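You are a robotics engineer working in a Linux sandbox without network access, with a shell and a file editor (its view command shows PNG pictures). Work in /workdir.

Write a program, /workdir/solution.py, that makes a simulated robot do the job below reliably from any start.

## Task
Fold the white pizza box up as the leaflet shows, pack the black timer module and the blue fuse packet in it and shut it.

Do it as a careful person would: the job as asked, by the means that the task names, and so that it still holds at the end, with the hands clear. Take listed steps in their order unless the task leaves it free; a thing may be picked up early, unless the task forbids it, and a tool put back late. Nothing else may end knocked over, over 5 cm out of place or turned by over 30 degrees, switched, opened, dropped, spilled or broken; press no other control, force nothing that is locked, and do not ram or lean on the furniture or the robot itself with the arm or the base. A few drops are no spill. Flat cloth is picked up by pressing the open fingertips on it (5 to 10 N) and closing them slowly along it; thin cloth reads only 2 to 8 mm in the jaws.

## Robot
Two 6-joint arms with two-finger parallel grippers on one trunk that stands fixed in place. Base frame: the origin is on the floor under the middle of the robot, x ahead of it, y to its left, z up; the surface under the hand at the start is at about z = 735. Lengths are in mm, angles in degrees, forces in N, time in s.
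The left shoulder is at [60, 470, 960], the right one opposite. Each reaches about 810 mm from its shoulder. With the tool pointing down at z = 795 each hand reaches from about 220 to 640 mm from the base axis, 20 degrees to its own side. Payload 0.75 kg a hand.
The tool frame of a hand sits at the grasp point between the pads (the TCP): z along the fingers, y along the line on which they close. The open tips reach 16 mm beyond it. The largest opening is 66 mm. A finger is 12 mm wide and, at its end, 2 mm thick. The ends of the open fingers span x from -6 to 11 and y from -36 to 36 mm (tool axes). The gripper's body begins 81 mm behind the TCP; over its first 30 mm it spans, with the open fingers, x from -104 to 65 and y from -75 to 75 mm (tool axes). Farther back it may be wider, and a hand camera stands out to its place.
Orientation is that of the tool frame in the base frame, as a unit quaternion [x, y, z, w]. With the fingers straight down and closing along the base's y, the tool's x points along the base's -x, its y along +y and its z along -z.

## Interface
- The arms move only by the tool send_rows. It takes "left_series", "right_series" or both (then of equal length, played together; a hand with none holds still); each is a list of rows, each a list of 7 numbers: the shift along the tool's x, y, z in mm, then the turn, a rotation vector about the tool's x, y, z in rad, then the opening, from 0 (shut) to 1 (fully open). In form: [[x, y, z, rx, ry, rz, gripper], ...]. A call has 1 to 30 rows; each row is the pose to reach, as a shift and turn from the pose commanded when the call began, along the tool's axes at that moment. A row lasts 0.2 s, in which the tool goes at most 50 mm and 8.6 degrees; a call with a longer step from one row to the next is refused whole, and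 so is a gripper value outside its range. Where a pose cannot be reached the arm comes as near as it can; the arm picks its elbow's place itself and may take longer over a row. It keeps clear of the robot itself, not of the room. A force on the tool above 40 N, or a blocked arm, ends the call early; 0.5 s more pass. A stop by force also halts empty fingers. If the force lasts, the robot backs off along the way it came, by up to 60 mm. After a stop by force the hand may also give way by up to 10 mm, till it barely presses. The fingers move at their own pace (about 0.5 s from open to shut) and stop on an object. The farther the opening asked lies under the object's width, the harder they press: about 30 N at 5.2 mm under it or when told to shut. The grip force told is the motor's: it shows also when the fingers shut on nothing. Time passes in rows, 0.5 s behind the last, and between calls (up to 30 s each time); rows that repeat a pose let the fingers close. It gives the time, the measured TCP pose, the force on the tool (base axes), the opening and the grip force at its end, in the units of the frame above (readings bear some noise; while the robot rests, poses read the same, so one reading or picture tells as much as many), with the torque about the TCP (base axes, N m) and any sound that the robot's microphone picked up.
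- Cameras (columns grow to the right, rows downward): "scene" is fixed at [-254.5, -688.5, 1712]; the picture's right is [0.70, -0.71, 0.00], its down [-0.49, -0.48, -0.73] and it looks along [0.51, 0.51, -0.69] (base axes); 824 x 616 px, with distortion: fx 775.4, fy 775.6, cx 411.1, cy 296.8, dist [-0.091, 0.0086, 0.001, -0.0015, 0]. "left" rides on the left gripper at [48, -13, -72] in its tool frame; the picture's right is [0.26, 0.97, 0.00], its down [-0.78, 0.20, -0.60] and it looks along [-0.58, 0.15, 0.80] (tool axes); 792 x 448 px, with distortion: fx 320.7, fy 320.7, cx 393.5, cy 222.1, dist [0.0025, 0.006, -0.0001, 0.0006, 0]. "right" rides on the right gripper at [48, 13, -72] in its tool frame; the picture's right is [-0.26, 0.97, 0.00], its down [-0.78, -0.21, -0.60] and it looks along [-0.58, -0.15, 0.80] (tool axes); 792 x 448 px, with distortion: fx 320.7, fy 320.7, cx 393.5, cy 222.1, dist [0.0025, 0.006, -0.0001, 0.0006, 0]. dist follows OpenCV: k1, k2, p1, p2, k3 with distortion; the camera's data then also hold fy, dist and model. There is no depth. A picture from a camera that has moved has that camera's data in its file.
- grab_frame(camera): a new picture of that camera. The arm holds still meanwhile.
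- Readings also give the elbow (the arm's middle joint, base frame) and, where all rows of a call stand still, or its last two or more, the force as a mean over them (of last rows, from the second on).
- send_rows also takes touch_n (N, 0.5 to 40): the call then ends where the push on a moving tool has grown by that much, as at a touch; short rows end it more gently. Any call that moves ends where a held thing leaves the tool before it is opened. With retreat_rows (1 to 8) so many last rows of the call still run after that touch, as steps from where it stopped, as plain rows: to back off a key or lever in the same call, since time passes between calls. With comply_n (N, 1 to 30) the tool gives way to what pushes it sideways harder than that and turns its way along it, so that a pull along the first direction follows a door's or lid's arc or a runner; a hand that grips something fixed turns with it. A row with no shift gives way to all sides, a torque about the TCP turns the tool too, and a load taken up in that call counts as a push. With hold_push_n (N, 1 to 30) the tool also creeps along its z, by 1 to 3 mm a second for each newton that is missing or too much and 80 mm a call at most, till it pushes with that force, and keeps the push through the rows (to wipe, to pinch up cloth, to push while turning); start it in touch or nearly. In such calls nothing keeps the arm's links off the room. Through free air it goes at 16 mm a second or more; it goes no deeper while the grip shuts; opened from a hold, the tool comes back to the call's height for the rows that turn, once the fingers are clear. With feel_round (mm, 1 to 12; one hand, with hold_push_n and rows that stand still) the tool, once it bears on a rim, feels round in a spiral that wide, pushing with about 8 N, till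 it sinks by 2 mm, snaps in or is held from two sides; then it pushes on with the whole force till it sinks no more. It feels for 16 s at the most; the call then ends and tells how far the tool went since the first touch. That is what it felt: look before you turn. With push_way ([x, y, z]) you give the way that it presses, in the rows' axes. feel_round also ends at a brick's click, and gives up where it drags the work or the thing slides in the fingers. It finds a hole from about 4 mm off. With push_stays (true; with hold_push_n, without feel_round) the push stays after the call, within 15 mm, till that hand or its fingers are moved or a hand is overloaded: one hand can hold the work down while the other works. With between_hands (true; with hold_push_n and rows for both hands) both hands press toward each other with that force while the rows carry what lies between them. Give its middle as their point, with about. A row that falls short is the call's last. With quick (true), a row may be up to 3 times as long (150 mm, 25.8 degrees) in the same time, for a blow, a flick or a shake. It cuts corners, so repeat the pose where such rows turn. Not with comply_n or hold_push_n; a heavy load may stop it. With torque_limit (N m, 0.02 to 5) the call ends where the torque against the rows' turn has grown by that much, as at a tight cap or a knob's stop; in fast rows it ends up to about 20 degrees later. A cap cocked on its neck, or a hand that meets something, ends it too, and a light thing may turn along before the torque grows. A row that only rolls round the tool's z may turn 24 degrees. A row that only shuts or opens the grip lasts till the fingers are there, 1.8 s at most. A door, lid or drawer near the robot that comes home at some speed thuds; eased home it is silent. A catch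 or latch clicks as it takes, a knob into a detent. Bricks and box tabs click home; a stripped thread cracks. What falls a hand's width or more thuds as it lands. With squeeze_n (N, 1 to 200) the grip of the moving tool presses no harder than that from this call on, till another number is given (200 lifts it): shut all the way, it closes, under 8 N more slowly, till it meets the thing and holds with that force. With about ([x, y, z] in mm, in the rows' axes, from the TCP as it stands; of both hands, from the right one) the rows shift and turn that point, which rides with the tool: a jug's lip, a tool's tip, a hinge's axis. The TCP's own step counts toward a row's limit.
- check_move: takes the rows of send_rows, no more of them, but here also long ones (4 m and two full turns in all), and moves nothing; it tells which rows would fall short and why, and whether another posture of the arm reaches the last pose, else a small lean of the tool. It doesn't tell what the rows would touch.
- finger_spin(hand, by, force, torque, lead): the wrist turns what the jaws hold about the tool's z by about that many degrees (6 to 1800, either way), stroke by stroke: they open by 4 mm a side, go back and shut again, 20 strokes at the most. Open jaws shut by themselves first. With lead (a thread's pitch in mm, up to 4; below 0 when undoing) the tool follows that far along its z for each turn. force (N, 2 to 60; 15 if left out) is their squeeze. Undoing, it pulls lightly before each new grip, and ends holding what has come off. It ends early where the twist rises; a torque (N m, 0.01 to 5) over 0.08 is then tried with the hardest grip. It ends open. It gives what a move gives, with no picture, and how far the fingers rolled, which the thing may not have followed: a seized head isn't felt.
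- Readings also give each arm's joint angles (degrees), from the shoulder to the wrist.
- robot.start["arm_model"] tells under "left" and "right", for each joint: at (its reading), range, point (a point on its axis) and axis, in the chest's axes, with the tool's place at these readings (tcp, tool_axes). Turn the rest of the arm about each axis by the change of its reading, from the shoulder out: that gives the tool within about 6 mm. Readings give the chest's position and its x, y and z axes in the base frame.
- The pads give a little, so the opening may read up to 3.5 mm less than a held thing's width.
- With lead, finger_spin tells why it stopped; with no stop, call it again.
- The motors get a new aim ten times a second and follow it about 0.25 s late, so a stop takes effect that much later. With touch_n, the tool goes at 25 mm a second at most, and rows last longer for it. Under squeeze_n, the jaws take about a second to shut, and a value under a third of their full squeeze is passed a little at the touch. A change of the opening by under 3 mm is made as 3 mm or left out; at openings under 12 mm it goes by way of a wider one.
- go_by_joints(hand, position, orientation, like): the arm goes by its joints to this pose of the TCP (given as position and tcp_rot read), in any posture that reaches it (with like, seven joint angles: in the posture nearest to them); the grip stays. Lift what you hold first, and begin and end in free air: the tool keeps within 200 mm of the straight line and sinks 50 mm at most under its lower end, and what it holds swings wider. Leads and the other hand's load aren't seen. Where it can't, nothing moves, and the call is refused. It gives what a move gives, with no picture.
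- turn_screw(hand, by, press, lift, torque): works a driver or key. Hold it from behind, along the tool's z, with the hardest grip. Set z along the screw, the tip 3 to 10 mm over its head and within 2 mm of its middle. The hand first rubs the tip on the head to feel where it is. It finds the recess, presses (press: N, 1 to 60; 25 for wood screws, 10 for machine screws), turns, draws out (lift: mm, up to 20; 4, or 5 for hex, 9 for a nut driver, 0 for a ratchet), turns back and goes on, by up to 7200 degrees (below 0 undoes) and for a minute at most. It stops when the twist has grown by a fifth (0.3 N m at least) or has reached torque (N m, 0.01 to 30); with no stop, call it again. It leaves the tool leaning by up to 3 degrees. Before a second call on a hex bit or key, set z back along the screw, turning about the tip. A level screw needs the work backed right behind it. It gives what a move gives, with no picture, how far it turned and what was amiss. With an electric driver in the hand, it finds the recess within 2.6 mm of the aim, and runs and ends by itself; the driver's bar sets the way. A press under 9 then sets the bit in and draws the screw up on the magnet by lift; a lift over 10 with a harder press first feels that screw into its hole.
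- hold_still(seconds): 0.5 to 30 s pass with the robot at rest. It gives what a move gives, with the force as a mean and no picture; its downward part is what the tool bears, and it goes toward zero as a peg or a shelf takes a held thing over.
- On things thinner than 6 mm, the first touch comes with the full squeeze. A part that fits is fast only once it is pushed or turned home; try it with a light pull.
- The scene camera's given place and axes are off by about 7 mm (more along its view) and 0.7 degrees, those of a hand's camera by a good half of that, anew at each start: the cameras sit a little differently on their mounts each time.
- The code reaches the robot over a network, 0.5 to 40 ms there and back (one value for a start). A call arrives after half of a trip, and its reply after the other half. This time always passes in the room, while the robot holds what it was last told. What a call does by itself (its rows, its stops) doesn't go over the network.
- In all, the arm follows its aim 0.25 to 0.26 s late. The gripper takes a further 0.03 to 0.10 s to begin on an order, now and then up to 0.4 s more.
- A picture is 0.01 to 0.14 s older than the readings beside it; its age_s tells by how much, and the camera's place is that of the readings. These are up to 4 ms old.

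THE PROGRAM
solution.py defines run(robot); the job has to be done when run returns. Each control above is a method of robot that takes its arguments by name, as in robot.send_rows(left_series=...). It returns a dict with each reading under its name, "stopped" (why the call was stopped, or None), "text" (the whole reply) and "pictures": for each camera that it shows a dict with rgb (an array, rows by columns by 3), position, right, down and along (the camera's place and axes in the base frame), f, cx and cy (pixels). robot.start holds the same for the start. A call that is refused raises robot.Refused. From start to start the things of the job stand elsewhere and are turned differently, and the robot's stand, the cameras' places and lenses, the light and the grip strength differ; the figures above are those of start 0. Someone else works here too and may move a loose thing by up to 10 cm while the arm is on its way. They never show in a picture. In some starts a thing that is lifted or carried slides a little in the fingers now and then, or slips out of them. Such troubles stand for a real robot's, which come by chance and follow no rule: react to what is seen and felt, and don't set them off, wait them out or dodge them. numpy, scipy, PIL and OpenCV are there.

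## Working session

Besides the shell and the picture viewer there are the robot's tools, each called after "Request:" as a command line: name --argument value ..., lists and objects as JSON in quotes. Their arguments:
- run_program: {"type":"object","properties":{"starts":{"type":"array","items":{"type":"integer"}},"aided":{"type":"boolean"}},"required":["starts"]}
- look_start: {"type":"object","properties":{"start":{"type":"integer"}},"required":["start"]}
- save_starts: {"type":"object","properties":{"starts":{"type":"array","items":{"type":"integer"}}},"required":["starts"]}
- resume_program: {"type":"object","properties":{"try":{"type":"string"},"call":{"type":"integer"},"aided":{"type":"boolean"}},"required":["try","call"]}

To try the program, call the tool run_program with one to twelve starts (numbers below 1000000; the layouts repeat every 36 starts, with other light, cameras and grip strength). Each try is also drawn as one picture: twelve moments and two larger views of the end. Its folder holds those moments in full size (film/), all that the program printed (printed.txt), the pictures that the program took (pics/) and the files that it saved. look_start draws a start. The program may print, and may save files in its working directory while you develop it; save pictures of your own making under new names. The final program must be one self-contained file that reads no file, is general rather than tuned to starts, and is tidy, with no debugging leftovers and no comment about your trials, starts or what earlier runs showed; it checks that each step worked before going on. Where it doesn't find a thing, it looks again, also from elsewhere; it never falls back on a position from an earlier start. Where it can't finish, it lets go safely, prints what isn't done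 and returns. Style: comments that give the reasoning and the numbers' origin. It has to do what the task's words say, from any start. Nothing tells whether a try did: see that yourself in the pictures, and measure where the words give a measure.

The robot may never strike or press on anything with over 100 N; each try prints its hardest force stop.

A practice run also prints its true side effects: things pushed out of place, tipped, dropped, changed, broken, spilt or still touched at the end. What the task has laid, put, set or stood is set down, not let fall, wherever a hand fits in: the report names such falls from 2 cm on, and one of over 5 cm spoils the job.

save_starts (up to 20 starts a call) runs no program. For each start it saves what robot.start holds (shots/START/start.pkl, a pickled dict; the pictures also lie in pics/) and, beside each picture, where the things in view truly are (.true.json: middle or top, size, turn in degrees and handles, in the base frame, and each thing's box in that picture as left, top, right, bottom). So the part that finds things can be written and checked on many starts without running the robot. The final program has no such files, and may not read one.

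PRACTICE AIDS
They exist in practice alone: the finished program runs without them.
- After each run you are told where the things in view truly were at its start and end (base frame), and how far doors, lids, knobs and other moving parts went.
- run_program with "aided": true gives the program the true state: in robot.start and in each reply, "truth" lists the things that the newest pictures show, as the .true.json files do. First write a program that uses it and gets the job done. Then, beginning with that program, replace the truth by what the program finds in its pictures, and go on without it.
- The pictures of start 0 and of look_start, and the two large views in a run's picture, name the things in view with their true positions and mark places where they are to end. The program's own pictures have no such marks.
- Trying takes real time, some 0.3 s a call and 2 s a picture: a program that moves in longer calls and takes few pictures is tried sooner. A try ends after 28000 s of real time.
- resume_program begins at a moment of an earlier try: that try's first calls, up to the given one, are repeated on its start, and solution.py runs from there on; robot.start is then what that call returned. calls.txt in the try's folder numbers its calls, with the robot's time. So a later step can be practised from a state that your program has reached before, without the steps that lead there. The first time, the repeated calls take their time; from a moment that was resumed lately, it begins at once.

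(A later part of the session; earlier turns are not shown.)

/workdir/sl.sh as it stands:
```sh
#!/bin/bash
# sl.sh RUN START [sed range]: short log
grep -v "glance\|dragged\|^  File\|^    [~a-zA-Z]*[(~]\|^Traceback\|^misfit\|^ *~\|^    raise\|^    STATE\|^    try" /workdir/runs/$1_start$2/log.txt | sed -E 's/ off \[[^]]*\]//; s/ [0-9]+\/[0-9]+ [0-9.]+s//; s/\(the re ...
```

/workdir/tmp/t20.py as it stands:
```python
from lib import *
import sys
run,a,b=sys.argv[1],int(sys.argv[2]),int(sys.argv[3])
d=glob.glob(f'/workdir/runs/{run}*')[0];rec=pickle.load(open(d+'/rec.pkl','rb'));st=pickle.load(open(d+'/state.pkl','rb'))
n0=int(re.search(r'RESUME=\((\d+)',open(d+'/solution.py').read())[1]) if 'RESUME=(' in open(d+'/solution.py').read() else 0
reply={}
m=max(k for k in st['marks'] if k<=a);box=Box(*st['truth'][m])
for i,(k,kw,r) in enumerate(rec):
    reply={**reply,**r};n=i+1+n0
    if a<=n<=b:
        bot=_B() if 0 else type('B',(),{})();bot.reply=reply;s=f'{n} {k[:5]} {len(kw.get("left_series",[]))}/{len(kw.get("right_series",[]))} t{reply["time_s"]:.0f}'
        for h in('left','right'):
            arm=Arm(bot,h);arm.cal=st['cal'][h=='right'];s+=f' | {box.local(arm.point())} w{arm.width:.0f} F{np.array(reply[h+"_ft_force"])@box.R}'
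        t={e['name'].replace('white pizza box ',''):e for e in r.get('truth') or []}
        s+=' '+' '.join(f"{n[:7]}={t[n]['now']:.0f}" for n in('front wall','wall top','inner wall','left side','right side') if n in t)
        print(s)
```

```bash
cd /workdir && cat > py <<'E'
#!/bin/bash
cd /workdir; PYTHONPATH=/workdir:$PYTHONPATH exec python3 "$@"
E
chmod +x py; ./py tmp/t20.py 046_start4 274 284; echo; ./py tmp/t20.py 046_start30 262 275; echo;  ./py tmp/t20.py 046_start17 336 358; echo; ./py tmp/t20.py 046_start33 212 235
```

```text
274 send_ 8/8 t625 | [ 2.8 27.9 26.3] w0 F[-0.1 -0.   0.6] | [  19.5 -172.    42.4] w14 F[-0.5 -1.5  2. ] front w=19 wall to=0 inner w=-0 left si=80 right s=78
275 grab_ 0/0 t625 | [ 2.8 27.9 26.3] w0 F[-0.1 -0.   0.6] | [  19.5 -172.    42.4] w14 F[-0.5 -1.5  2. ] front w=19 wall to=0 inner w=-0 left si=80 right s=78
276 send_ 6/0 t627 | [ 3.5 28.9  5.3] w0 F[-2.7  1.  25.6] | [  19.6 -171.1   42.8] w14 F[ 0.  -0.9  1. ] front w=19 wall to=0 inner w=-0 left si=80 right s=78
277 grab_ 0/0 t627 | [ 3.5 28.9  5.3] w0 F[-2.7  1.  25.6] | [  19.6 -171.1   42.8] w14 F[ 0.  -0.9  1. ] front w=19 wall to=0 inner w=-0 left si=80 right s=78
278 send_ 0/2 t628 | [ 3.2 28.9  4.9] w0 F[-1.2  0.2 25.5] | [  20.9 -167.5   14.3] w14 F[ 0.1 -1.6  2.7] front w=19 wall to=0 inner w=-0 left si=80 right s=78
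279 send_ 0/30 t633 | [ 2.7 44.2  5.7] w0 F[-2.5  1.4  4.4] | [ 26.2 -65.6  67.4] w66 F[1.6 0.5 1.5] front w=95 wall to=7 inner w=4 left si=76 right s=77
280 go_by 0/0 t634 | [ 2.7 44.2  5.7] w0 F[-1.6  0.3  1.6] | [ 26.1 -66.3  66.9] w66 F[ 0.9 -0.1  1.1] front w=95 wall to=7 inner w=5 left si=76 right s=77
281 go_by 0/0 t634 | [ 3.4 44.1  6.3] w0 F[-0.4 -0.7 -0.7] | [ 25.5 -66.7  67.1] w66 F[-0.4 -0.   0.5] front w=94 wall to=7 inner w=6 left si=76 right s=77
282 send_ 9/9 t637 | [-9.3 43.4 83.4] w20 F[ 0.2 -0.1 -2.3] | [ 42.9 -76.8 142. ] w11 F[ 0.8  0.2 -2.5] front w=71 wall to=6 inner w=6 left si=76 right s=77
283 send_ 21/21 t642 | [-170.2   36.3  330.1] w65 F[ 3.4 -1.1  1.7] | [  30.5 -130.5  270.9] w66 F[ 0.4 -0.3 -2. ] front w=48 wall to=1 inner w=1 left si=76 right s=77
284 grab_ 0/0 t642 | [-170.2   36.3  330.1] w65 F[ 3.4 -1.1  1.7] | [  30.5 -130.5  270.9] w66 F[ 0.4 -0.3 -2. ] front w=48 wall to=1 inner w=1 left si=76 right s=77

262 grab_ 0/0 t598 | [ -20.5 -171.1   42.5] w14 F[ 1.  -0.9  1.5] | [19.5 29.1 25.3] w0 F[-0.8 -0.6  1.7] front w=18 wall to=0 inner w=0 left si=75 right s=77
263 send_ 0/6 t600 | [ -20.2 -171.    42.8] w14 F[ 0.5 -0.6  1.9] | [23.6 28.   1.6] w0 F[ 4.9 -0.5 22.5] front w=18 wall to=0 inner w=0 left si=75 right s=77
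264 grab_ 0/0 t600 | [ -20.2 -171.    42.8] w14 F[ 0.5 -0.6  1.9] | [23.6 28.   1.6] w0 F[ 4.9 -0.5 22.5] front w=18 wall to=0 inner w=0 left si=75 right s=77
265 send_ 2/0 t601 | [ -20.7 -166.7   13.3] w14 F[ 0.9 -0.6  2.2] | [24.  28.1  1.5] w0 F[ 4.2  0.6 22.8] front w=18 wall to=0 inner w=0 left si=75 right s=77
266 send_ 1/0 t602 | [ -18.8 -167.1   12.3] w14 F[ 0.2 -2.2  2.3] | [24.  28.1  1.5] w0 F[ 4.8  0.9 22.5] front w=18 wall to=0 inner w=0 left si=75 right s=77
267 send_ 1/0 t602 | [ -18.8 -167.8   10.2] w14 F[ 0.4 -1.5  0.5] | [24.  28.1  1.5] w0 F[ 4.5  0.1 23.3] front w=18 wall to=0 inner w=0 left si=75 right s=77
268 send_ 1/0 t603 | [ -18.1 -170.8    9.9] w14 F[ 1.   2.1 -2.8] | [24.  28.1  1.5] w0 F[ 5.4  0.4 22.9] front w=18 wall to=0 inner w=0 left si=75 right s=77
269 send_ 30/0 t610 | [-20.5 -48.2  48.7] w45 F[ -3.5 -16.1  22. ] | [24.3 29.3  0.7] w0 F[ 3.1  0.4 22.2] front w=97 wall to=52 inner w=17 left si=76 right s=76
270 send_ 15/0 t612 | [-20.6 -40.   55.7] w29 F[-1.1 -1.2  4.6] | [23.8 30.2  1.7] w0 F[2.5 0.7 3.1] front w=96 wall to=54 inner w=20 left si=78 right s=77
271 go_by 0/0 t613 | [-20.7 -39.7  56.5] w30 F[-1.4 -0.7  2.8] | [23.5 29.9  1.9] w0 F[-0.1  0.6  0.6] front w=96 wall to=55 inner w=20 left si=77 right s=77
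272 go_by 0/0 t614 | [-20.5 -40.   56.6] w30 F[-0.1 -1.1  2.6] | [23.2 29.8  2.3] w0 F[0.3 0.3 1.1] front w=96 wall to=55 inner w=19 left si=77 right s=77
273 send_ 9/9 t616 | [-37.2 -39.5 131.4] w11 F[-0.3  0.5 -2.2] | [36.9 30.4 78.2] w20 F[ 0.1  0.7 -2.4] front w=54 wall to=29 inner w=7 left si=77 right s=77
274 send_ 26/26 t622 | [  -5.9 -133.9  270.6] w66 F[0.7 4.  1.1] | [155.6  77.9 331.1] w66 F[-0.4 -0.  -2.4] front w=54 wall to=29 inner w=7 left si=77 right s=77
275 grab_ 0/0 t622 | [  -5.9 -133.9  270.6] w66 F[0.7 4.  1.1] | [155.6  77.9 331.1] w66 F[-0.4 -0.  -2.4] front w=54 wall to=29 inner w=7 left si=77 right s=77

336 grab_ 0/0 t744 | [-19.2  29.   25.1] w0 F[1.2 0.6 1.1] | [  18.2 -172.1   45.7] w15 F[ 0.2 -1.1  1.6] front w=19 wall to=1 inner w=0 left si=80 right s=76
337 send_ 6/0 t745 | [-23.   27.9   2.8] w0 F[-3.3 -1.8 22.2] | [  18.  -171.7   45.4] w15 F[ 0.6 -2.   1.3] front w=19 wall to=1 inner w=0 left si=80 right s=76
338 grab_ 0/0 t745 | [-23.   27.9   2.8] w0 F[-3.3 -1.8 22.2] | [  18.  -171.7   45.4] w15 F[ 0.6 -2.   1.3] front w=19 wall to=1 inner w=0 left si=80 right s=76
339 send_ 0/2 t746 | [-22.4  28.2   3.3] w0 F[-2.8 -2.  22.5] | [  22.6 -169.3   15.2] w15 F[ 0.1 -1.7  2. ] front w=19 wall to=1 inner w=0 left si=80 right s=76
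340 send_ 0/1 t747 | [-22.4  28.2   3.3] w0 F[-2.9 -2.6 22.5] | [  24.5 -171.6   12.7] w15 F[-0.2  0.3 -1. ] front w=19 wall to=1 inner w=0 left si=80 right s=76
341 send_ 0/1 t748 | [-22.7  28.    3.2] w0 F[-4.6 -1.1 22.7] | [  22.1 -169.9   14.7] w15 F[-0.6 -1.  -2.4] front w=19 wall to=1 inner w=0 left si=80 right s=76
342 send_ 0/30 t754 | [-22.2  28.5   3.7] w0 F[-1.8 -2.1 22.8] | [ 23.9 -51.4  47.2] w45 F[  5.8 -13.6  17.2] front w=96 wall to=57 inner w=14 left si=78 right s=78
343 send_ 0/15 t758 | [-22.5  29.4   3.1] w0 F[-5.2 -1.8 24.5] | [ 23.3 -42.6  47.1] w11 F[ 0.9  3.7 16.9] front w=85 wall to=89 inner w=11 left si=90 right s=90
344 send_ 0/3 t759 | [-22.5  29.4   3.1] w0 F[-5.6 -1.6 25.2] | [ 22.6 -43.7  47.5] w0 F[ 2.   1.1 14.2] front w=88 wall to=89 inner w=9 left si=91 right s=92
345 send_ 17/0 t763 | [-72.7 -59.9  54.7] w0 F[-3.8 -0.6  0.6] | [ 23.  -43.6  47.7] w0 F[ 1.6  2.4 16. ] front w=89 wall to=89 inner w=9 left si=91 right s=92
346 send_ 1/0 t764 | [-69.9 -59.6  53.8] w0 F[-4.3 -0.8  0.4] | [ 23.1 -44.2  47.2] w0 F[ 2.5  1.6 16.7] front w=89 wall to=89 inner w=9 left si=91 right s=92
347 send_ 1/0 t764 | [-69.2 -57.6  54. ] w0 F[-3.5 -1.8  0.6] | [ 23.1 -44.2  47.2] w0 F[ 2.5  1.4 16.1] front w=89 wall to=89 inner w=9 left si=91 right s=92
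348 send_ 1/0 t765 | [-69.6 -56.9  53.7] w0 F[ 2.   0.5 -1.6] | [ 23.1 -44.2  47.2] w0 F[ 2.3  2.2 15.9] front w=89 wall to=89 inner w=9 left si=91 right s=92
349 send_ 6/0 t767 | [-72.1 -56.8  46.3] w0 F[-2.3  0.7 25.7] | [ 22.2 -44.2  47.2] w0 F[ 2.7  1.  14.9] front w=88 wall to=93 inner w=4 left si=92 right s=92
350 send_ 0/5 t768 | [-71.8 -55.8  46.4] w0 F[-2.9  0.6 27.7] | [ 22.5 -44.   47.5] w0 F[-0.3 -1.9  8.6] front w=88 wall to=94 inner w=3 left si=92 right s=92
351 send_ 0/5 t770 | [-72.4 -55.9  45.9] w0 F[-1.8  0.8 26.8] | [ 22.8 -44.   46.4] w0 F[-1.   5.  17.8] front w=88 wall to=94 inner w=3 left si=92 right s=92
352 send_ 0/5 t771 | [-72.  -55.8  46.1] w0 F[-1.5 -0.1 26.3] | [ 22.8 -44.   46.4] w0 F[-0.7  3.3 25.5] front w=88 wall to=95 inner w=2 left si=92 right s=92
353 send_ 0/5 t773 | [-72.  -56.8  46. ] w0 F[-1.8  1.5 25. ] | [ 22.8 -44.   46.4] w0 F[ 0.1  2.7 29.8] front w=88 wall to=95 inner w=2 left si=92 right s=92
354 send_ 0/7 t775 | [-72.  -56.8  46. ] w0 F[-3.8  0.6 29.5] | [ 21.5 -44.7  48.5] w40 F[-0.3  1.3 -2.7] front w=88 wall to=95 inner w=1 left si=92 right s=92
355 send_ 4/0 t776 | [-83.9 -48.4  83.9] w0 F[ 3.4  0.7 -1.4] | [ 22.  -43.2  51. ] w40 F[ 0.9  1.2 -0.2] front w=87 wall to=85 inner w=8 left si=88 right s=88
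356 send_ 0/3 t778 | [-85.  -48.6  83.2] w0 F[ 4.  1. -2.] | [ 21.3 -43.6 107.8] w40 F[ 0.   1.  -1.7] front w=53 wall to=56 inner w=6 left si=82 right s=82
357 send_ 30/30 t784 | [-168.3    2.9  331.9] w66 F[ 1.2  0.6 -1.6] | [  60.3 -124.   271.3] w66 F[-0.7  4.3  0.8] front w=53 wall to=56 inner w=6 left si=82 right s=82
358 grab_ 0/0 t784 | [-168.3    2.9  331.9] w66 F[ 1.2  0.6 -1.6] | [  60.3 -124.   271.3] w66 F[-0.7  4.3  0.8] front w=53 wall to=56 inner w=6 left si=82 right s=82

212 grab_ 0/0 t528 | [-18.8  29.4  26.1] w0 F[0.3 0.1 1. ] | [  19.3 -172.3   41.7] w14 F[ 0.8 -2.1  2.1] front w=18 wall to=0 inner w=0 left si=76 right s=83
213 send_ 6/0 t530 | [-21.8  28.9   2.8] w0 F[-2.3 -1.2 21.8] | [  19.4 -172.1   41.7] w14 F[ 0.5 -0.4  1.8] front w=18 wall to=0 inner w=0 left si=76 right s=83
214 grab_ 0/0 t530 | [-21.8  28.9   2.8] w0 F[-2.3 -1.2 21.8] | [  19.4 -172.1   41.7] w14 F[ 0.5 -0.4  1.8] front w=18 wall to=0 inner w=0 left si=76 right s=83
215 send_ 0/2 t531 | [-21.4  28.9   3. ] w0 F[-3.3 -0.3 25. ] | [  20.1 -167.3   13.1] w14 F[-0.5 -1.7  1.8] front w=18 wall to=0 inner w=0 left si=76 right s=83
216 send_ 0/1 t532 | [-21.4  28.9   3. ] w0 F[-3.7 -0.5 24.1] | [  21.  -165.2   12. ] w14 F[ 0.5 -1.6  1.8] front w=18 wall to=0 inner w=0 left si=76 right s=83
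217 send_ 0/1 t532 | [-21.4  28.9   3. ] w0 F[-3.  -0.4 25.2] | [  22.2 -169.     9.9] w14 F[-0.1 -0.  -2.8] front w=18 wall to=0 inner w=0 left si=76 right s=83
218 send_ 0/1 t533 | [-21.1  29.    3.1] w0 F[-2.4 -2.2 24.2] | [  20.9 -165.6   12.9] w14 F[ 0.2 -0.5 -2.2] front w=18 wall to=0 inner w=0 left si=76 right s=83
219 send_ 0/30 t540 | [-21.4  32.2   3.3] w0 F[-0.7 -0.2 22.4] | [ 24.4 -46.4  44.7] w46 F[  5.  -10.9  14.2] front w=93 wall to=55 inner w=32 left si=82 right s=82
220 send_ 0/15 t544 | [-22.   32.1   2.7] w0 F[-4.1  0.3 25.7] | [ 20.9 -53.2  24.8] w12 F[1.6 0.6 4.1] front w=91 wall to=58 inner w=116 left si=88 right s=88
221 send_ 0/3 t545 | [-22.   32.1   2.7] w0 F[-3.6 -0.5 23.3] | [ 21.3 -54.3  24.4] w8 F[ 0.9 -0.3  4.3] front w=91 wall to=59 inner w=120 left si=88 right s=88
222 send_ 18/0 t549 | [-71.5 -55.   55.1] w0 F[-4.1  0.   1.5] | [ 20.9 -53.8  24.4] w8 F[ 0.4 -2.5  0.7] front w=91 wall to=60 inner w=120 left si=88 right s=88
223 send_ 1/0 t550 | [-68.8 -53.7  56. ] w0 F[-3.6 -0.5  1.1] | [ 20.1 -54.2  24.4] w8 F[ 1.5 -2.7  0.9] front w=91 wall to=60 inner w=120 left si=88 right s=88
224 send_ 1/0 t551 | [-69.3 -54.1  55.6] w0 F[ 4.   0.8 -2.2] | [ 20.1 -54.2  24.4] w8 F[ 1.  -1.9  1.2] front w=91 wall to=60 inner w=120 left si=88 right s=88
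225 send_ 1/0 t552 | [-71.1 -54.3  56.2] w0 F[ 3.5  0.8 -1.9] | [ 20.1 -54.2  24.4] w8 F[ 1.1 -1.9  1.6] front w=91 wall to=60 inner w=120 left si=88 right s=88
226 send_ 6/0 t553 | [-75.  -54.9  49.2] w0 F[-0.7  0.  25.6] | [ 20.4 -54.6  23.4] w8 F[ 1.5 -2.4  0.7] front w=91 wall to=60 inner w=119 left si=88 right s=88
227 send_ 0/5 t555 | [-75.1 -54.   49.2] w0 F[ 1.6 -0.2 23.3] | [ 20.9 -54.3  23.2] w8 F[ 0.8 -4.8 11.2] front w=91 wall to=62 inner w=117 left si=88 right s=88
228 send_ 0/5 t556 | [-75.4 -53.9  47.4] w0 F[ 4.1 -0.3 20.6] | [ 20.  -54.2  22.3] w9 F[-1.4  1.5 17. ] front w=91 wall to=74 inner w=106 left si=88 right s=88
229 send_ 0/5 t558 | [-74.7 -53.7  47.1] w0 F[ 3.8 -0.1 20.5] | [ 20.1 -54.2  21.5] w9 F[ 0.6  2.7 20.9] front w=91 wall to=80 inner w=100 left si=89 right s=89
230 send_ 0/7 t560 | [-75.  -53.9  47. ] w0 F[ 0.7  0.1 24.4] | [ 19.8 -53.7  22.4] w39 F[-0.2  0.3 -1.9] front w=91 wall to=81 inner w=98 left si=89 right s=89
231 send_ 4/0 t562 | [-89.4 -46.5  84.4] w0 F[ 3.6 -0.2 -2.8] | [ 18.9 -53.7  23.3] w39 F[-0.1  0.2 -2.7] front w=89 wall to=81 inner w=98 left si=89 right s=89
232 send_ 0/3 t563 | [-89.4 -46.5  84.4] w0 F[ 4.4 -0.2 -1.7] | [ 18.5 -53.9  82. ] w39 F[ 0.5  0.3 -2.2] front w=89 wall to=81 inner w=98 left si=89 right s=89
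233 send_ 30/30 t569 | [-159.8   21.9  271.8] w66 F[ 0.8 -0.9 -2.3] | [  67.6 -106.5  270.6] w66 F[-1.4  2.8  0.2] front w=89 wall to=81 inner w=98 left si=89 right s=89
234 send_ 2/2 t570 | [-159.4   21.9  272.4] w66 F[ 0.1  0.6 -2. ] | [  68.  -106.8  270. ] w66 F[-2.   3.3  0.6] front w=89 wall to=81 inner w=98 left si=89 right s=89
235 grab_ 0/0 t570 | [-159.4   21.9  272.4] w66 F[ 0.1  0.6 -2. ] | [  68.  -106.8  270. ] w66 F[-2.   3.3  0.6] front w=89 wall to=81 inner w=98 left si=89 right s=89
```

```bash
cd /workdir && sed -i "s/for n in('front wall','wall top','inner wall','left side','right side') if/for n in('front wall','wall top','inner wall','left side','right side','left front ear','right front ear') if/; s/{n\[:7\]}=/{n[:1]}/" tmp/t20.py; ./py tmp/t20.py 046_start4 278 279; echo; ./py tmp/t20.py 046_start30 269 270; echo;  ./py tmp/t20.py 046_start17 341 344; echo; ./py tmp/t20.py 046_start33 218 221; echo;  ./py tmp/t20.py 046_start23 254 262; for r in 036 037 044; do ls runs/${r}_start33/*.pkl; done; grep -A6 -m1 "STEP roll" runs/044_start33/log.txt | cut -c1-200
```

```text
278 send_ 0/2 t628 | [ 3.2 28.9  4.9] w0 F[-1.2  0.2 25.5] | [  20.9 -167.5   14.3] w14 F[ 0.1 -1.6  2.7] f19 w0 i-0 l80 r78 l86 r84
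279 send_ 0/30 t633 | [ 2.7 44.2  5.7] w0 F[-2.5  1.4  4.4] | [ 26.2 -65.6  67.4] w66 F[1.6 0.5 1.5] f95 w7 i4 l76 r77 l114 r118

269 send_ 30/0 t610 | [-20.5 -48.2  48.7] w45 F[ -3.5 -16.1  22. ] | [24.3 29.3  0.7] w0 F[ 3.1  0.4 22.2] f97 w52 i17 l76 r76 l121 r126
270 send_ 15/0 t612 | [-20.6 -40.   55.7] w29 F[-1.1 -1.2  4.6] | [23.8 30.2  1.7] w0 F[2.5 0.7 3.1] f96 w54 i20 l78 r77 l124 r125

341 send_ 0/1 t748 | [-22.7  28.    3.2] w0 F[-4.6 -1.1 22.7] | [  22.1 -169.9   14.7] w15 F[-0.6 -1.  -2.4] f19 w1 i0 l80 r76 l86 r86
342 send_ 0/30 t754 | [-22.2  28.5   3.7] w0 F[-1.8 -2.1 22.8] | [ 23.9 -51.4  47.2] w45 F[  5.8 -13.6  17.2] f96 w57 i14 l78 r78 l119 r125
343 send_ 0/15 t758 | [-22.5  29.4   3.1] w0 F[-5.2 -1.8 24.5] | [ 23.3 -42.6  47.1] w11 F[ 0.9  3.7 16.9] f85 w89 i11 l90 r90 l111 r113
344 send_ 0/3 t759 | [-22.5  29.4   3.1] w0 F[-5.6 -1.6 25.2] | [ 22.6 -43.7  47.5] w0 F[ 2.   1.1 14.2] f88 w89 i9 l91 r92 l112 r116

218 send_ 0/1 t533 | [-21.1  29.    3.1] w0 F[-2.4 -2.2 24.2] | [  20.9 -165.6   12.9] w14 F[ 0.2 -0.5 -2.2] f18 w0 i0 l76 r83 l86 r85
219 send_ 0/30 t540 | [-21.4  32.2   3.3] w0 F[-0.7 -0.2 22.4] | [ 24.4 -46.4  44.7] w46 F[  5.  -10.9  14.2] f93 w55 i32 l82 r82 l109 r108
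220 send_ 0/15 t544 | [-22.   32.1   2.7] w0 F[-4.1  0.3 25.7] | [ 20.9 -53.2  24.8] w12 F[1.6 0.6 4.1] f91 w58 i116 l88 r88 l90 r90
221 send_ 0/3 t545 | [-22.   32.1   2.7] w0 F[-3.6 -0.5 23.3] | [ 21.3 -54.3  24.4] w8 F[ 0.9 -0.3  4.3] f91 w59 i120 l88 r88 l90 r90

254 send_ 2/0 t586 | [ -18.9 -166.3   15.1] w14 F[-1.1 -1.3  2.5] | [22.5 30.9  3.5] w0 F[ 2.9  0.9 23.2] f19 w1 i0 l81 r79 l86 r86
255 send_ 1/0 t587 | [ -18.9 -165.4   13.8] w14 F[-0.2 -1.8  2.6] | [22.2 30.8  3.6] w0 F[ 2.3  1.3 23.9] f19 w1 i0 l81 r79 l86 r86
256 send_ 30/0 t593 | [-19.3 -47.8  44.4] w45 F[ -3.7 -12.   16.3] | [22.6 30.6  3.2] w0 F[ 0.8  1.1 22.2] f93 w54 i32 l82 r82 l111 r111
257 send_ 15/0 t597 | [-17.1 -54.8  27.9] w14 F[-3.2 -5.4  9.9] | [22.8 31.7  3. ] w0 F[ 3.5  1.  24. ] f91 w54 i112 l87 r87 l91 r91
258 send_ 3/0 t599 | [-17.6 -57.1  26.5] w9 F[-3.1 -7.5 11.5] | [22.8 31.7  3. ] w0 F[ 2.9  1.2 23.4] f91 w57 i121 l87 r87 l90 r90
259 send_ 0/30 t605 | [-16.8 -54.   26.3] w8 F[-1.2 -3.2  8.2] | [74.6 34.3 86.3] w0 F[-3.8 -1.6 -2.1] f91 w60 i120 l88 r88 l90 r90
260 send_ 0/15 t609 | [-17.  -53.6  26.2] w8 F[-0.3 -3.2  7.3] | [ 72.5 -50.6  55.4] w0 F[3.6 1.1 1.5] f91 w60 i120 l88 r88 l90 r90
261 send_ 0/1 t610 | [-17.  -53.6  26.2] w8 F[-1.8 -3.2  8. ] | [ 71.9 -48.7  54.5] w0 F[2.8 0.4 0.1] f91 w60 i120 l88 r88 l90 r90
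262 send_ 0/1 t610 | [-17.  -53.6  26.2] w8 F[-1.4 -3.3  8.5] | [ 72.2 -52.3  54.7] w0 F[-3.1 -0.4 -1.8] f91 w60 i120 l88 r88 l90 r90
runs/036_start33/rec.pkl
runs/037_start33/rec.pkl
runs/044_start33/rec.pkl
runs/044_start33/state.pkl
STEP roll front 1 ['right', (20, 1, 30), [((-20, 28), 0, 27, -90), (-72, 25, -1, 10)]]
  [key] 217 right hand o row 16 (row 16: the arm would meet the robot's body; short by 17.0 mm and 1.0 degrees)
Trying again: row 16 (row 16: the arm would meet the robot's body; short by 17.0 mm and 1.0 degrees)
  look 221 fr=7 si-=82 fe-=86 be-=85 si+=81 fe+=85 be+=86 |[400.7 -21.2 -61.4] off [ 0.3 -0.6  0. ] to-3 360/369 0.8s 
STEP tip front 15 ['left', (-1, 1, 0), [((0, -88), 90, 15, 90)]]
    glance 225 right 18/20 [0.6 0.3 0.4] off [ 0.9 -0.3  0.4] to-3
    glance 227 left 18/79 [0. 0. 0.] off [1.9 0.6 0.2] fr+5 to-3
```

```bash
cd /workdir && cat tmp/t5.py tmp/t10.py; for s in 33 17 4 0 23 30; do echo "== $s"; awk '/STEP fold|STEP lift/{exit} /^goal|^slide|dragged|look|Trying/{print}' runs/046_start$s/log.txt | sed -E 's/ off \[.*//; s/ +/ /g' | cut -c1-170 | head -16; done
```

```text
import sys;sys.path.insert(0,'/workdir')
from lib import *
for n in sys.argv[1:]:
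    f=f'tmp/room_{n}.pkl' if '_' not in n else glob.glob(f'runs/{n.split("_")[0]}_start{n.split("_")[1]}')[0]+'/state.pkl'
    st=pickle.load(open(f,'rb'));room=Room.__new__(Room);room.__dict__.update(st['room'])
    J=Job.__new__(Job);J.eyes=e=Eyes.__new__(Eyes);e.room=room;e.box=Box(st['place']);e.look=lambda *a:None;print('==',n,e.box.place,room.line,room.board);t=time.time()
    def sl(self,eyes): eyes.box=eyes.box.but(place=eyes.box.place+self.move)
    Slide.perform=Draw.perform=sl
    def pf(self,eyes,*a): eyes.box=eyes.box.but(self.result);self.packed=True
    Step.perform=pf
    L=leaflet(e.box)
    for i,stage in enumerate(L): J.finish(stage,sum(L[i+1:],[]))
    print(time.time()-t)
exec(open('/workdir/lib.py').read())
import ast
for run in sys.argv[1:]:
  for d in glob.glob(f'/workdir/runs/{run}*'):
    L=open(d+'/log.txt').read().split('\n');last=None;cur=None
    def nums(s): return np.array([float(x) for x in re.findall(r'-?\d+\.?\d*',s)])
    for l in L:
        if l.startswith('slide'):
            m=re.match(r'slide (\[.*?\]) \S+ (.*)',l);cur=(nums(m[1]),ast.literal_eval(m[2]));dr=None
        if 'dragged' in l: dr=nums(l)
        if l.startswith('  look') and '|' in l:
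            p=nums(l.split('|')[1].split(']')[0])
            if cur and dr is not None:
                a,b,t=Box(last),Box(p),Box(last+cur[0]);s=f'{cur[0]} '
                for k,(spot,*way) in enumerate(cur[1]):
                    want=(t.at(*spot)-a.at(*spot))[:2];got=(b.at(*spot)-a.at(*spot))[:2];u=unit(want)
                    rel=wrap(atand(want[1],want[0])-way[0])
                    s+=f'| {str(spot):11s} t{way[1]} rel{rel:5.0f} want {norm(want):4.0f} short {(want-got)@u:4.0f} side {np.cross(np.append(u,0),np.append(got,0))[2]:4.0f} tip {-dr[3*k:3*k+2]@u:3.0f} Fz {dr[8+3*k]:4.1f} Fx {dr[6+3*k:8+3*k]@u:4.1f}'
                print(s)
            cur=None;last=p
== 33
 look 49 |[401.7 38.5 -3.9]
goal [360. -20. -80.] 20
slide [-41.8 -57.8 -76.1] 5 (((-76, 83), -10, 32, 0), ((76, -85), 45, 20, 0)) left
 dragged [ 0.3 0.5 0.1 1. -4.8 0.8] [-3.9, 7.0, 11.4] [5.0, -0.7, 4.9]
 look 58 |[382.7 -30.4 -62.4]
slide [-23.2 11.4 -17.7] 9 (((-76, 83), -80, 32, 0), ((76, -85), 10, 20, 0)) left
 dragged [-0.3 2. 0.3 8.4 -7.6 -0. ] [-6.0, 9.4, 16.5] [3.8, -10.0, 15.7]
 look 67 |[374.5 -28.5 -71.6]
== 17
 look 50 |[475.7 26.3 -2.2]
goal [440. -20. -80.] 10
slide [-15.2 -26. -57.7] 6 (((-76, 83), -80, 32, 0), ((70, -135), 45, 20, 0)) left
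 dragged [ 0.6 -1.2 0.5 0.2 -8.5 -2.7] [-5.9, 5.7, 13.2] [5.9, -3.8, 7.4]
 look 59 |[536.1 -1.8 -19.7]
slide [-36.2 22. -10.2] 14 (((-72, 200), -45, 20, 0), ((-70, -135), 45, 20, 0)) left
 dragged [-0.2 2.1 0.6 -7.3 -2.9 -3.1] [4.6, -4.5, 6.8] [-2.4, -9.9, 14.9]
 look 67 |[519.6 15.2 -24.4]
slide [-39.6 5.6 -15.5] 11 (((-72, 200), -45, 20, 0), ((-76, -85), 45, 20, 0)) left
 dragged [ 1.5 1.5 0.4 6.3 -6.1 -0.7] [-6.1, 4.8, 12.8] [2.4, -7.8, 14.8]
 look 75 |[506.5 14. -33.2]
slide [-46. -13.7 -36.7] 7 (((-76, 83), -10, 32, 0), ((76, -85), 45, 20, 0)) left
 dragged [-0. -0.2 0.2 -0.9 -5.1 -0.5] [-4.6, 7.6, 13.1] [5.2, -0.8, 8.0]
 look 83 |[484.9 -7.2 -56.3]
slide [-45.5 -13. -23.8] 7 (((-113, 0), -80, 32, 0), ((76, -85), 10, 32, 0)) left
 dragged [-2.6 0.6 1.2 -0.5 -2.5 0.4] [-3.3, 3.5, 4.4] [5.6, 0.2, 6.1]
== 4
 look 48 |[452.4 61.2 179.6]
goal [ 380. 40. -110.] 17
slide [-52.2 -1.5 50.4] 10 (((-70, -135), -45, 10, 0), ((76, 83), 45, 20, 0)) left
 dragged [-2.3 6.3 -2.9 0.3 -0.7 0.6] [4.1, 1.3, 4.8] [-6.7, -5.1, 14.2]
 look 56 |[ 445.7 62.5 -158.9]
slide [-64.1 -23.5 49. ] 11 (((-70, -135), -10, 10, 0), ((76, 83), 45, 20, 0)) left
 dragged [-12.7 -0.5 -3.1 0.8 -0.2 1. ] [-0.4, 1.3, -0.8] [-5.9, -8.2, 14.5]
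 look 64 |[ 446.2 58.3 -145. ]
slide [-65.4 -19. 35. ] 11 (((-70, -135), -10, 10, 0), ((76, 83), 45, 20, 0)) left
 dragged [-8.1 1.8 -3.2 -1.6 -1.1 0.4] [2.4, -0.2, 1.9] [-4.8, -7.9, 15.5]
 look 72 |[ 430.2 53.2 -136.4]
slide [-49.9 -14.3 26.4] 11 (((-70, -135), -10, 10, 0), ((76, 83), 45, 20, 0)) left
 dragged [-8.5 3.2 -3.5 -1.6 -0.5 0.4] [2.5, 0.2, 1.5] [-3.5, -5.6, 12.8]
 look 80 |[ 416. 53.6 -128.4]
slide [-35.3 -14.7 18.4] 11 (((-70, -135), -10, 10, 0), ((76, 83), 45, 20, 0)) left
 dragged [-12.4 0.6 -2.1 -0.2 -1.7 0.6] [-0.7, 1.1, 1.4] [2.9, 1.9, 6.5]
== 0
 look 51 |[406.5 -37.7 -6.8]
goal [ 380. 80. -140.] 10
slide [-46. 158.5 -53.3] 12 (((-58, 236), -80, 20, 0), ((76, -85), 45, 20, 0)) left
 dragged [ 2.9 2.1 1.6 7.4 -1.8 0.6] [-7.2, 0.7, 14.2] [3.1, -7.6, 13.3]
 look 59 |[375.4 97.8 -53.2]
== 23
 look 48 |[316.4 30.9 -5.6]
goal [ 360. 20. -100.] 20
slide [ 63.8 9.2 -44.3] 6 (((-58, 236), -80, 10, 0), ((70, -135), 45, 10, 0)) left
 dragged [ 0.4 -0.3 -0.1 -4.5 1.7 -0.1] [-8.8, 3.9, 13.7] [-0.5, -6.0, 13.7]
 look 56 |[377.7 34.6 -41.4]
slide [-17.8 -13.8 -58.5] 7 (((-113, 0), -10, 20, 0), ((113, 0), 45, 20, 0)) left
 dragged [-0.6 -1.2 0. 1.2 -5.4 -0.3] [-7.5, 4.3, 14.2] [5.3, -0.7, 7.7]
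 look 64 |[368.9 13.8 -85.3]
slide [ -9.6 6.4 -14.7] 9 (((-113, 0), -10, 32, 0), ((113, 0), 10, 32, 0)) left
 dragged [ 1.1 -0.7 -0.2 -0.8 -3.3 0.4] [-7.3, 2.0, 15.8] [3.9, -2.3, 7.2]
 look 74 |[368.4 16.4 -96.8]
== 30
 look 48 |[442.5 -3.6 37.4]
goal [ 360. 20. -100.] 18
slide [-22.6 44. -27.2] 14 (((58, 236), -80, 10, 0), ((-70, -135), 10, 20, 0)) left
 dragged [ 0.2 0.3 -0.4 -12.4 2.1 -3.9] [-7.7, -0.6, 13.3] [2.2, 0.8, 1.9]
 look 56 |[431.5 33. 13.7]
slide [-31.2 7.6 -43.7] 13 (((-72, 200), -10, 10, 0), ((-76, -85), 80, 20, 0)) left
 dragged [ 1.6 -0.4 0.1 2.9 -1.8 -1.3] [-7.0, 1.8, 11.1] [1.0, -7.8, 12.5]
 look 64 |[423.2 35.5 -20.1]
slide [-43.3 5.1 -30. ] 14 (((-72, 200), -80, 32, 0), ((70, -135), 10, 20, 0)) left
 dragged [ 1.8 1.8 0.2 -8.8 -1.4 -3.7] [-6.1, 4.6, 13.0] [3.5, 1.3, 3.5]
 look 73 |[404. 29.4 -42.2]
slide [-43.9 -8.6 -47.7] 8 (((-76, 83), -80, 32, 0), ((76, -85), 10, 10, 0)) left
 dragged [ 1. 1.4 0.1 -7.5 -0.2 -0.8] [-2.2, 7.5, 12.6] [0.4, -5.2, 4.9]
 look 81 |[380.9 4.5 -74.6]
slide [-21.6 16.2 -25.4] 10 (((-113, 0), -10, 32, 0), ((113, 0), 10, 32, 0)) left
 dragged [ 5.2 6.7 -0.2 1.1 -3.7 -0.9] [-7.9, 5.7, 16.0] [6.5, -0.6, 6.6]
```

```bash
cd /workdir && sed -i "s/m=re.match(r'slide (\\\\\[.\*?\\\\\]) \\\\S+ (.\*)',l)/m=re.match(r'slide (\\\\[.*?\\\\]) \\\\S+ (.*\\\\))',l)/" tmp/t10.py && grep -n "m=re" tmp/t10.py && ./py tmp/t10.py 046 | sed -E 's/ +/ /g' | cut -c1-190
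```

```text
9:            m=re.match(r'slide (\[.*?\]) \S+ (.*\))',l);cur=(nums(m[1]),ast.literal_eval(m[2]));dr=None
[-22.6 44. -27.2] | (58, 236) t10 rel 115 want 110 short 7 side -4 tip -0 Fz 13.3 Fx -6.6| (-70, -135) t20 rel 143 want 106 short 23 side -1 tip -12 Fz 1.9 Fx -1.6
[-31.2 7.6 -43.7] | (-72, 200) t10 rel 28 want 130 short 14 side 2 tip -1 Fz 11.1 Fx -6.1| (-76, -85) t20 rel 60 want 112 short 38 side -2 tip 3 Fz 12.5 Fx -5.8
[-43.3 5.1 -30. ] | (-72, 200) t32 rel 59 want 67 short 3 side 1 tip -1 Fz 13.0 Fx -7.3| (70, -135) t20 rel 163 want 122 short 46 side 12 tip -9 Fz 3.5 Fx -3.3
[-43.9 -8.6 -47.7] | (-76, 83) t32 rel 31 want 60 short 4 side 0 tip 0 Fz 12.6 Fx -7.1| (76, -85) t10 rel 157 want 131 short 51 side 25 tip -7 Fz 4.9 Fx -1.5
[-21.6 16.2 -25.4] | (-113, 0) t32 rel 43 want 34 short 7 side 2 tip -8 Fz 16.0 Fx -3.4| (113, 0) t32 rel 159 want 73 short 19 side 1 tip 2 Fz 6.6 Fx -6.5
[-46. 158.5 -53.3] | (-58, 236) t20 rel 108 want 181 short 7 side 0 tip -4 Fz 14.2 Fx -6.0| (76, -85) t20 rel 91 want 206 short 39 side -1 tip 7 Fz 13.3 Fx -7.5
[-15.2 -26. -57.7] | (-76, 83) t32 rel 77 want 91 short 1 side -6 tip -1 Fz 13.2 Fx -6.2| (70, -135) t20 rel 141 want 163 short 174 side 43 tip -1 Fz 7.4 Fx -5.5
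[-36.2 22. -10.2] | (-72, 200) t20 rel 131 want 19 short 2 side 0 tip -2 Fz 6.8 Fx -4.1| (-70, -135) t20 rel 96 want 68 short 32 side -5 tip -4 Fz 14.9 Fx -4.4
[-39.6 5.6 -15.5] | (-72, 200) t20 rel 23 want 18 short -2 side 1 tip -1 Fz 12.8 Fx -7.5| (-76, -85) t20 rel 99 want 60 short 35 side -1 tip 9 Fz 14.8 Fx -6.5
[-46. -13.7 -36.7] | (-76, 83) t32 rel -36 want 35 short 2 side 1 tip -0 Fz 13.1 Fx -8.7| (76, -85) t20 rel 136 want 117 short 49 side 18 tip -1 Fz 8.0 Fx -5.2
[-45.5 -13. -23.8] | (-113, 0) t32 rel -163 want 5 short 1 side 2 tip -2 Fz 4.4 Fx 4.6| (76, -85) t32 rel 165 want 88 short 50 side 4 tip -0 Fz 6.1 Fx -5.6
[-24.9 -6.9 -14.4] | (-113, 0) t32 rel 114 want 3 short 2 side -3 tip 1 Fz 15.5 Fx -1.9| (113, 0) t20 rel 151 want 54 short 38 side 4 tip -2 Fz 6.8 Fx -7.4
[-18.5 -1.4 -10. ] | (-113, 0) t32 rel 162 want 4 short 3 side 0 tip 1 Fz 7.4 Fx -3.6| (113, 0) t32 rel 180 want 38 short 27 side 1 tip -3 Fz 6.2 Fx -6.3
[-12.8 -0.3 -7.1] | (-113, 0) t32 rel 155 want 3 short 2 side -0 tip 1 Fz 7.9 Fx -3.8| (113, 0) t32 rel 178 want 27 short 20 side 0 tip -2 Fz 6.5 Fx -5.5
[ 63.8 9.2 -44.3] | (-58, 236) t10 rel 72 want 244 short 35 side 9 tip -0 Fz 13.7 Fx -9.3| (70, -135) t10 rel 124 want 52 short 21 side 9 tip -5 Fz 13.7 Fx -0.7
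[-17.8 -13.8 -58.5] | (-113, 0) t20 rel 25 want 89 short 20 side -0 tip 1 Fz 14.2 Fx -6.2| (113, 0) t20 rel 157 want 132 short 32 side 22 tip -1 Fz 7.7 Fx -4.6
[ -9.6 6.4 -14.7] | (-113, 0) t32 rel 25 want 20 short -2 side -4 tip -1 Fz 15.8 Fx -6.6| (113, 0) t32 rel 159 want 39 short 16 side 2 tip -0 Fz 7.2 Fx -4.3
[-41.8 -57.8 -76.1] | (-76, 83) t32 rel -20 want 112 short 9 side 1 tip -0 Fz 11.4 Fx -6.9| (76, -85) t20 rel 152 want 191 short 42 side 43 tip -0 Fz 4.9 Fx -4.6
[-23.2 11.4 -17.7] | (-76, 83) t32 rel 44 want 9 short -1 side 0 tip 1 Fz 16.5 Fx -10.4| (76, -85) t20 rel 142 want 61 short 35 side 3 tip 11 Fz 15.7 Fx -8.1
[-52.2 -1.5 50.4] | (-70, -135) t10 rel -136 want 182 short 120 side -16 tip -2 Fz 4.8 Fx -4.1| (76, 83) t20 rel -83 want 50 short 14 side 1 tip -1 Fz 14.2 Fx -2.1
[-64.1 -23.5 49. ] | (-70, -135) t10 rel -151 want 194 short 159 side -7 tip -12 Fz -0.8 Fx -0.0| (76, 83) t20 rel -77 want 34 short 6 side 5 tip -1 Fz 14.5 Fx -0.6
[-65.4 -19. 35. ] | (-70, -135) t10 rel -149 want 159 short 120 side -5 tip -7 Fz 1.9 Fx -2.2| (76, 83) t20 rel -125 want 7 short 1 side -0 tip -1 Fz 15.5 Fx 7.0
[-49.9 -14.3 26.4] | (-70, -135) t10 rel -146 want 121 short 87 side -7 tip -7 Fz 1.5 Fx -2.4| (76, 83) t20 rel -139 want 2 short 3 side 1 tip -1 Fz 12.8 Fx 5.8
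[-35.3 -14.7 18.4] | (-70, -135) t10 rel -141 want 86 short 57 side -2 tip -11 Fz 1.4 Fx 0.1| (76, 83) t20 rel -154 want 4 short 1 side 1 tip -2 Fz 6.5 Fx -2.7
[-23.3 -9.7 12.3] | (-70, -135) t10 rel -140 want 57 short 40 side -1 tip -11 Fz 0.2 Fx -0.6| (76, 83) t20 rel -180 want 1 short 1 side 0 tip -2 Fz 6.8 Fx -4.0
```

```bash
cd /workdir && ./py tmp/t20.py 046_start17 368 392 | cut -c1-170 | grep -v "grab\|go_by"; ./sl.sh 046 17 '/STEP roll/,$' | head -30
```

```text
370 send_ 30/30 t819 | [-17.   29.9  26.3] w0 F[-3.1 -0.9  1.4] | [ 64.2 -48.7 154.9] w66 F[-0.  -1.2  0.4] f53 w56 i6 l80 r82 l86 r87
371 send_ 24/24 t824 | [-15.7  30.8  27.7] w0 F[-2.1 -1.3  2.1] | [ 22.3 -81.7  82.1] w66 F[0.3 0.8 1.2] f53 w56 i6 l80 r82 l86 r87
373 send_ 6/0 t826 | [-20.1  30.4   3.2] w0 F[-1.9 -0.6 23.3] | [ 21.6 -82.2  82.1] w66 F[-0.5 -0.3  2.3] f53 w56 i6 l80 r82 l86 r87
375 send_ 0/1 t827 | [-20.   30.4   3.2] w0 F[-2.3 -1.3 21.3] | [ 20.6 -77.3  65.3] w66 F[ 1.5 -1.9  0.7] f53 w56 i6 l80 r82 l86 r87
376 send_ 0/1 t828 | [-20.   30.4   3.2] w0 F[-2.5 -0.8 21.7] | [ 20.9 -75.9  63.9] w66 F[ 2.4 -2.3  0.6] f53 w56 i6 l80 r82 l86 r87
377 send_ 0/1 t828 | [-20.1  30.5   3.1] w0 F[-2.3 -0.8 20.9] | [ 18.8 -76.5  64.7] w66 F[-1.3  1.7 -1.2] f53 w56 i6 l80 r82 l86 r87
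378 send_ 0/1 t829 | [-20.1  30.5   3.1] w0 F[-2.5 -1.  21.3] | [ 21.  -80.3  63.1] w66 F[-3.2  3.2 -1.9] f53 w56 i6 l80 r82 l86 r87
379 send_ 0/23 t834 | [-19.8  29.9   3.1] w0 F[-2.4 -1.3 20.2] | [ 17.4 -47.5  42.3] w42 F[ 1.7 -0.8 16.4] f79 w70 i12 l83 r83 l88 r88
380 send_ 0/3 t836 | [-19.8  29.9   3.1] w0 F[-2.1 -1.5 20.8] | [ 17.8 -51.4  42.3] w34 F[ 5.5 -4.1 16.1] f80 w56 i4 l82 r82 l88 r88
381 send_ 18/0 t842 | [-69.4 -60.   55.1] w0 F[ 0.2 -0.2  0. ] | [ 15.7 -57.3  27.8] w8 F[ 0.7 -0.2  3.8] f54 w48 i3 l81 r82 l86 r87
384 send_ 1/0 t844 | [-69.5 -59.5  56. ] w0 F[ 1.3 -0.3 -2.7] | [ 16.1 -56.2  28.7] w8 F[-0.1 -0.2  7.2] f55 w47 i3 l81 r82 l86 r87
385 send_ 1/0 t844 | [-70.3 -58.2  55.9] w0 F[ 4.1 -0.9 -2.1] | [ 15.5 -55.7  28.7] w8 F[0.5 1.2 6.7] f55 w47 i3 l81 r82 l86 r87
386 send_ 1/0 t845 | [-71.  -57.8  55.7] w0 F[ 3.4 -2.4 -2.1] | [ 15.5 -55.7  28.7] w8 F[-0.1  0.3  6.4] f55 w47 i3 l81 r82 l86 r87
387 send_ 6/0 t847 | [-100.2  -54.3   14. ] w0 F[ 0.9 -0.3  0.9] | [ 15.4 -53.2  29.2] w8 F[ 0.3 -0.   4. ] f55 w46 i2 l81 r82 l86 r87
388 send_ 0/5 t848 | [-100.2  -54.3   14. ] w0 F[ 0.4 -0.   0.8] | [ 16.1 -53.7  28.9] w8 F[ 2.8 -2.6  9.8] f55 w47 i2 l81 r82 l86 r87
389 send_ 0/5 t851 | [-100.8  -55.3   13.6] w0 F[-1.5  0.2 -0.6] | [ 20.4 -68.4   6. ] w3 F[-0.6  2.4  2.6] f25 w85 i7 l81 r82 l86 r86
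392 send_ 0/5 t854 | [-101.7  -55.2   11.7] w0 F[-0.9 -0.1  1.4] | [ 21.5 -70.2   2.9] w3 F[-1.1  0.5  8. ] f25 w89 i7 l81 r82 l86 r86
STEP roll front 0 ['right',(20,1,30),[((-20,28),0,27,-90),(-72,25,-1,10)]]
 look 357 fr=53 to=56 in=6 si-=82 fe-=86 be-=91 si+=82 fe+=87 be+=90 |[449. -13.7 -59.4] fr+83 to-42 in-5 fe-+15 BAD
goal [440. -20. -70.] 1
slide [ -8.8 -5.7 -10.7] 15 ((-1,-1,0),) left
 look 367 fr=53 to=56 in=6 si-=80 fe-=86 be-=91 si+=82 fe+=87 be+=90 |[442.5 -20. -69.8] fr+83 to-42 in-5 BAD
STEP roll front 1 ['right',(20,1,0),[((-20,28),0,40,-90),(-72,25,-1,0)]]
 [stopped] 381 stopped in row 18 (right hand): the held thing left the tool; the commanded pose is now the measured one
 [stopped] 389 stopped in row 5 (right hand): the held thing left the tool; the commanded pose is now the measured one
 look 398 fr=38 to=53 in=6 si-=81 fe-=86 be-=79 si+=82 fe+=86 be+=90 |[477.2 -7.6 -68.2] fr+97 to-41 in-6 BAD
goal [480. 0. -70.] -2
STEP roll front -2 ['right',(20,1,15),[((0,28),0,40,-90),(-72,25,1,0)]]
 look 425 fr=51 to=56 in=6 si-=82 fe-=86 be-=79 si+=82 fe+=87 be+=90 |[490.7 -4.1 -67.3] to-32 in+33 
goal [480. -20. -60.] -1
slide [-11.3 -16.2 7.3] 11 ((-1,-1,0),) left
 look 434 fr=51 to=56 in=6 si-=81 fe-=86 be-=79 si+=82 fe+=87 be+=90 |[479.2 -19.5 -59.8] to-31 in+32 
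STEP roll front -3 ['right',(20,1,0),[((-20,28),0,40,-90),(-72,25,1,10)]]
 look 462 fr=51 to=56 in=36 si-=82 fe-=86 be-=79 si+=82 fe+=87 be+=90 |[479.9 -21.6 -60. ] to-3 
goal [460. -20. -60.] 1
slide [-20.4 1.4 0.1] 11 ((-1,-1,0),) left
 look 472 fr=51 to=56 in=35 si-=82 fe-=86 be-=79 si+=82 fe+=87 be+=90 |[460.4 -19.2 -59.8] to-4 
STEP roll front -2 ['right',(20,1,15),[((-20,28),0,27,90),(-72,25,1,-10)]]
 look 495 fr=51 to=56 in=42 si-=82 fe-=86 be-=79 si+=82 fe+=87 be+=90 |[459. -21.6 -60.2] 
goal [460. -20. -60.] 1
<run_path>.Trouble: this step did not work: roll front
```

```bash
cd /workdir && ./py tmp/t20.py 046_start17 477 494 | cut -c1-170 | grep -v "grab\|go_by"; ./py tmp/t20.py 046_start17 440 447 | cut -c1-170 | grep -v "grab\|go_by"
```

```text
478 send_ 6/0 t1040 | [-21.2  26.8   3. ] w0 F[-6.3 -0.7 24.3] | [  21.9 -115.3   76.6] w65 F[ 0.5 -0.7  0.9] f51 w56 i35 l82 r82 l86 r87
480 send_ 0/1 t1041 | [-20.8  26.8   3.2] w0 F[-6.2 -0.7 26.2] | [  20.4 -109.5   60.9] w65 F[-0.3 -2.7  1.6] f51 w56 i35 l82 r82 l86 r87
481 send_ 0/1 t1042 | [-20.7  26.6   3.2] w0 F[-5.7 -1.4 25.7] | [  20.5 -107.9   59.9] w65 F[ 0.2 -2.3  1.9] f51 w56 i35 l82 r82 l86 r87
482 send_ 0/1 t1042 | [-20.4  26.7   3.4] w0 F[-5.4 -0.3 25.7] | [  21.5 -110.    58.4] w65 F[-0.6  3.2 -2.5] f51 w56 i35 l82 r82 l86 r87
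483 send_ 0/1 t1043 | [-20.4  26.7   3.4] w0 F[-5.2 -0.8 25.8] | [  21.  -110.5   58. ] w65 F[-1.2  2.8 -1.1] f51 w56 i35 l82 r82 l86 r87
484 send_ 0/25 t1048 | [-20.4  26.9   3.1] w0 F[-4.4  0.  25.8] | [ 20.7 -53.6  20.3] w18 F[-0.4  6.3  0.5] f90 w88 i71 l89 r89 l90 r90
485 send_ 0/3 t1050 | [-20.4  26.9   3.1] w0 F[-3.9 -0.5 25.3] | [ 20.8 -53.8  20.7] w18 F[-0.5  4.6 -0.1] f89 w89 i72 l89 r89 l90 r90
486 send_ 17/0 t1053 | [-70.6 -56.4  54.7] w0 F[-4.2 -1.   0.5] | [ 20.5 -54.6  21.8] w18 F[-0.2  2.7  0. ] f88 w89 i73 l89 r89 l90 r90
487 send_ 6/0 t1055 | [-74.3 -56.7  46.1] w0 F[ 3.2  0.1 23.4] | [ 20.  -55.5  21.2] w18 F[-0.6  3.2 -3.2] f88 w89 i73 l89 r89 l90 r90
488 send_ 0/5 t1057 | [-74.  -56.5  46.2] w0 F[ 4.1  1.3 22.1] | [ 20.  -55.4  20.6] w18 F[ 1.8 -6.  11.3] f88 w89 i73 l89 r89 l90 r90
489 send_ 0/5 t1058 | [-74.  -56.5  46.2] w0 F[ 4.7  0.5 25.1] | [ 20.2 -55.1  20.1] w18 F[-0.4  3.6 18.6] f88 w89 i73 l89 r89 l90 r90
490 send_ 0/5 t1060 | [-73.7 -56.3  46.3] w0 F[ 4.8  0.9 23.9] | [ 20.1 -55.3  20.6] w18 F[-0.1 -0.8 23.1] f88 w89 i73 l89 r89 l90 r90
491 send_ 0/5 t1061 | [-73.6 -56.5  46.4] w0 F[ 4.8  1.3 23.5] | [ 20.1 -54.9  19.6] w18 F[-1.6  4.9 26.6] f88 w89 i73 l89 r89 l90 r90
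492 send_ 0/7 t1063 | [-73.9 -56.6  46.8] w0 F[ 5.2  1.4 22.3] | [ 19.3 -52.4  22.1] w40 F[ 0.3  1.2 -2.3] f88 w90 i71 l89 r89 l89 r89
493 send_ 4/0 t1065 | [-87.2 -46.5  83.1] w0 F[ 4.4  0.1 -1. ] | [ 18.9 -51.5  22.6] w40 F[ 0.5  1.9 -0.1] f87 w86 i52 l89 r89 l89 r89
494 send_ 0/3 t1066 | [-88.2 -46.7  82.9] w0 F[ 4.  1. -1.] | [ 19.5 -55.   78. ] w40 F[-0.4  1.1 -2. ] f51 w56 i42 l82 r82 l86 r87
440 send_ 6/0 t957 | [-22.7  28.5   3.9] w0 F[-2.6  0.1 21.4] | [  20.9 -128.    81.6] w66 F[-0.6 -0.   0.8] f51 w56 i6 l81 r82 l86 r87
442 send_ 0/1 t958 | [-22.5  27.4   3.9] w0 F[-2.1 -0.5 21.9] | [  17.9 -123.8   65.3] w66 F[-0.7 -2.5  1.1] f51 w56 i6 l81 r82 l86 r87
443 send_ 0/1 t959 | [-22.5  27.4   3.9] w0 F[-2.8 -0.2 22.2] | [  20.1 -122.    64.3] w66 F[ 1.5 -2.2  0.7] f51 w56 i6 l81 r82 l86 r87
444 send_ 0/1 t959 | [-22.5  27.4   3.9] w0 F[-2.8 -0.3 22.1] | [  20.  -122.5   63.9] w66 F[-0.5  3.7 -1.5] f51 w56 i6 l81 r82 l86 r87
445 send_ 0/1 t960 | [-22.5  27.4   3.9] w0 F[-1.5  0.3 21.6] | [  19.8 -124.1   63. ] w66 F[-2.   2.9 -1.6] f51 w56 i6 l81 r82 l86 r87
446 send_ 0/29 t966 | [-22.   27.1   3.2] w0 F[-1.2  1.3 21.8] | [ 20.2 -53.9  21. ] w19 F[-3.3 10.2 -0.8] f88 w96 i62 l90 r90 l90 r90
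447 send_ 0/3 t968 | [-22.   27.1   3.2] w0 F[-0.4  0.5 21.2] | [ 21.  -53.9  20.4] w19 F[-4.2 11.  -1.8] f88 w96 i62 l90 r90 l90 r90
```

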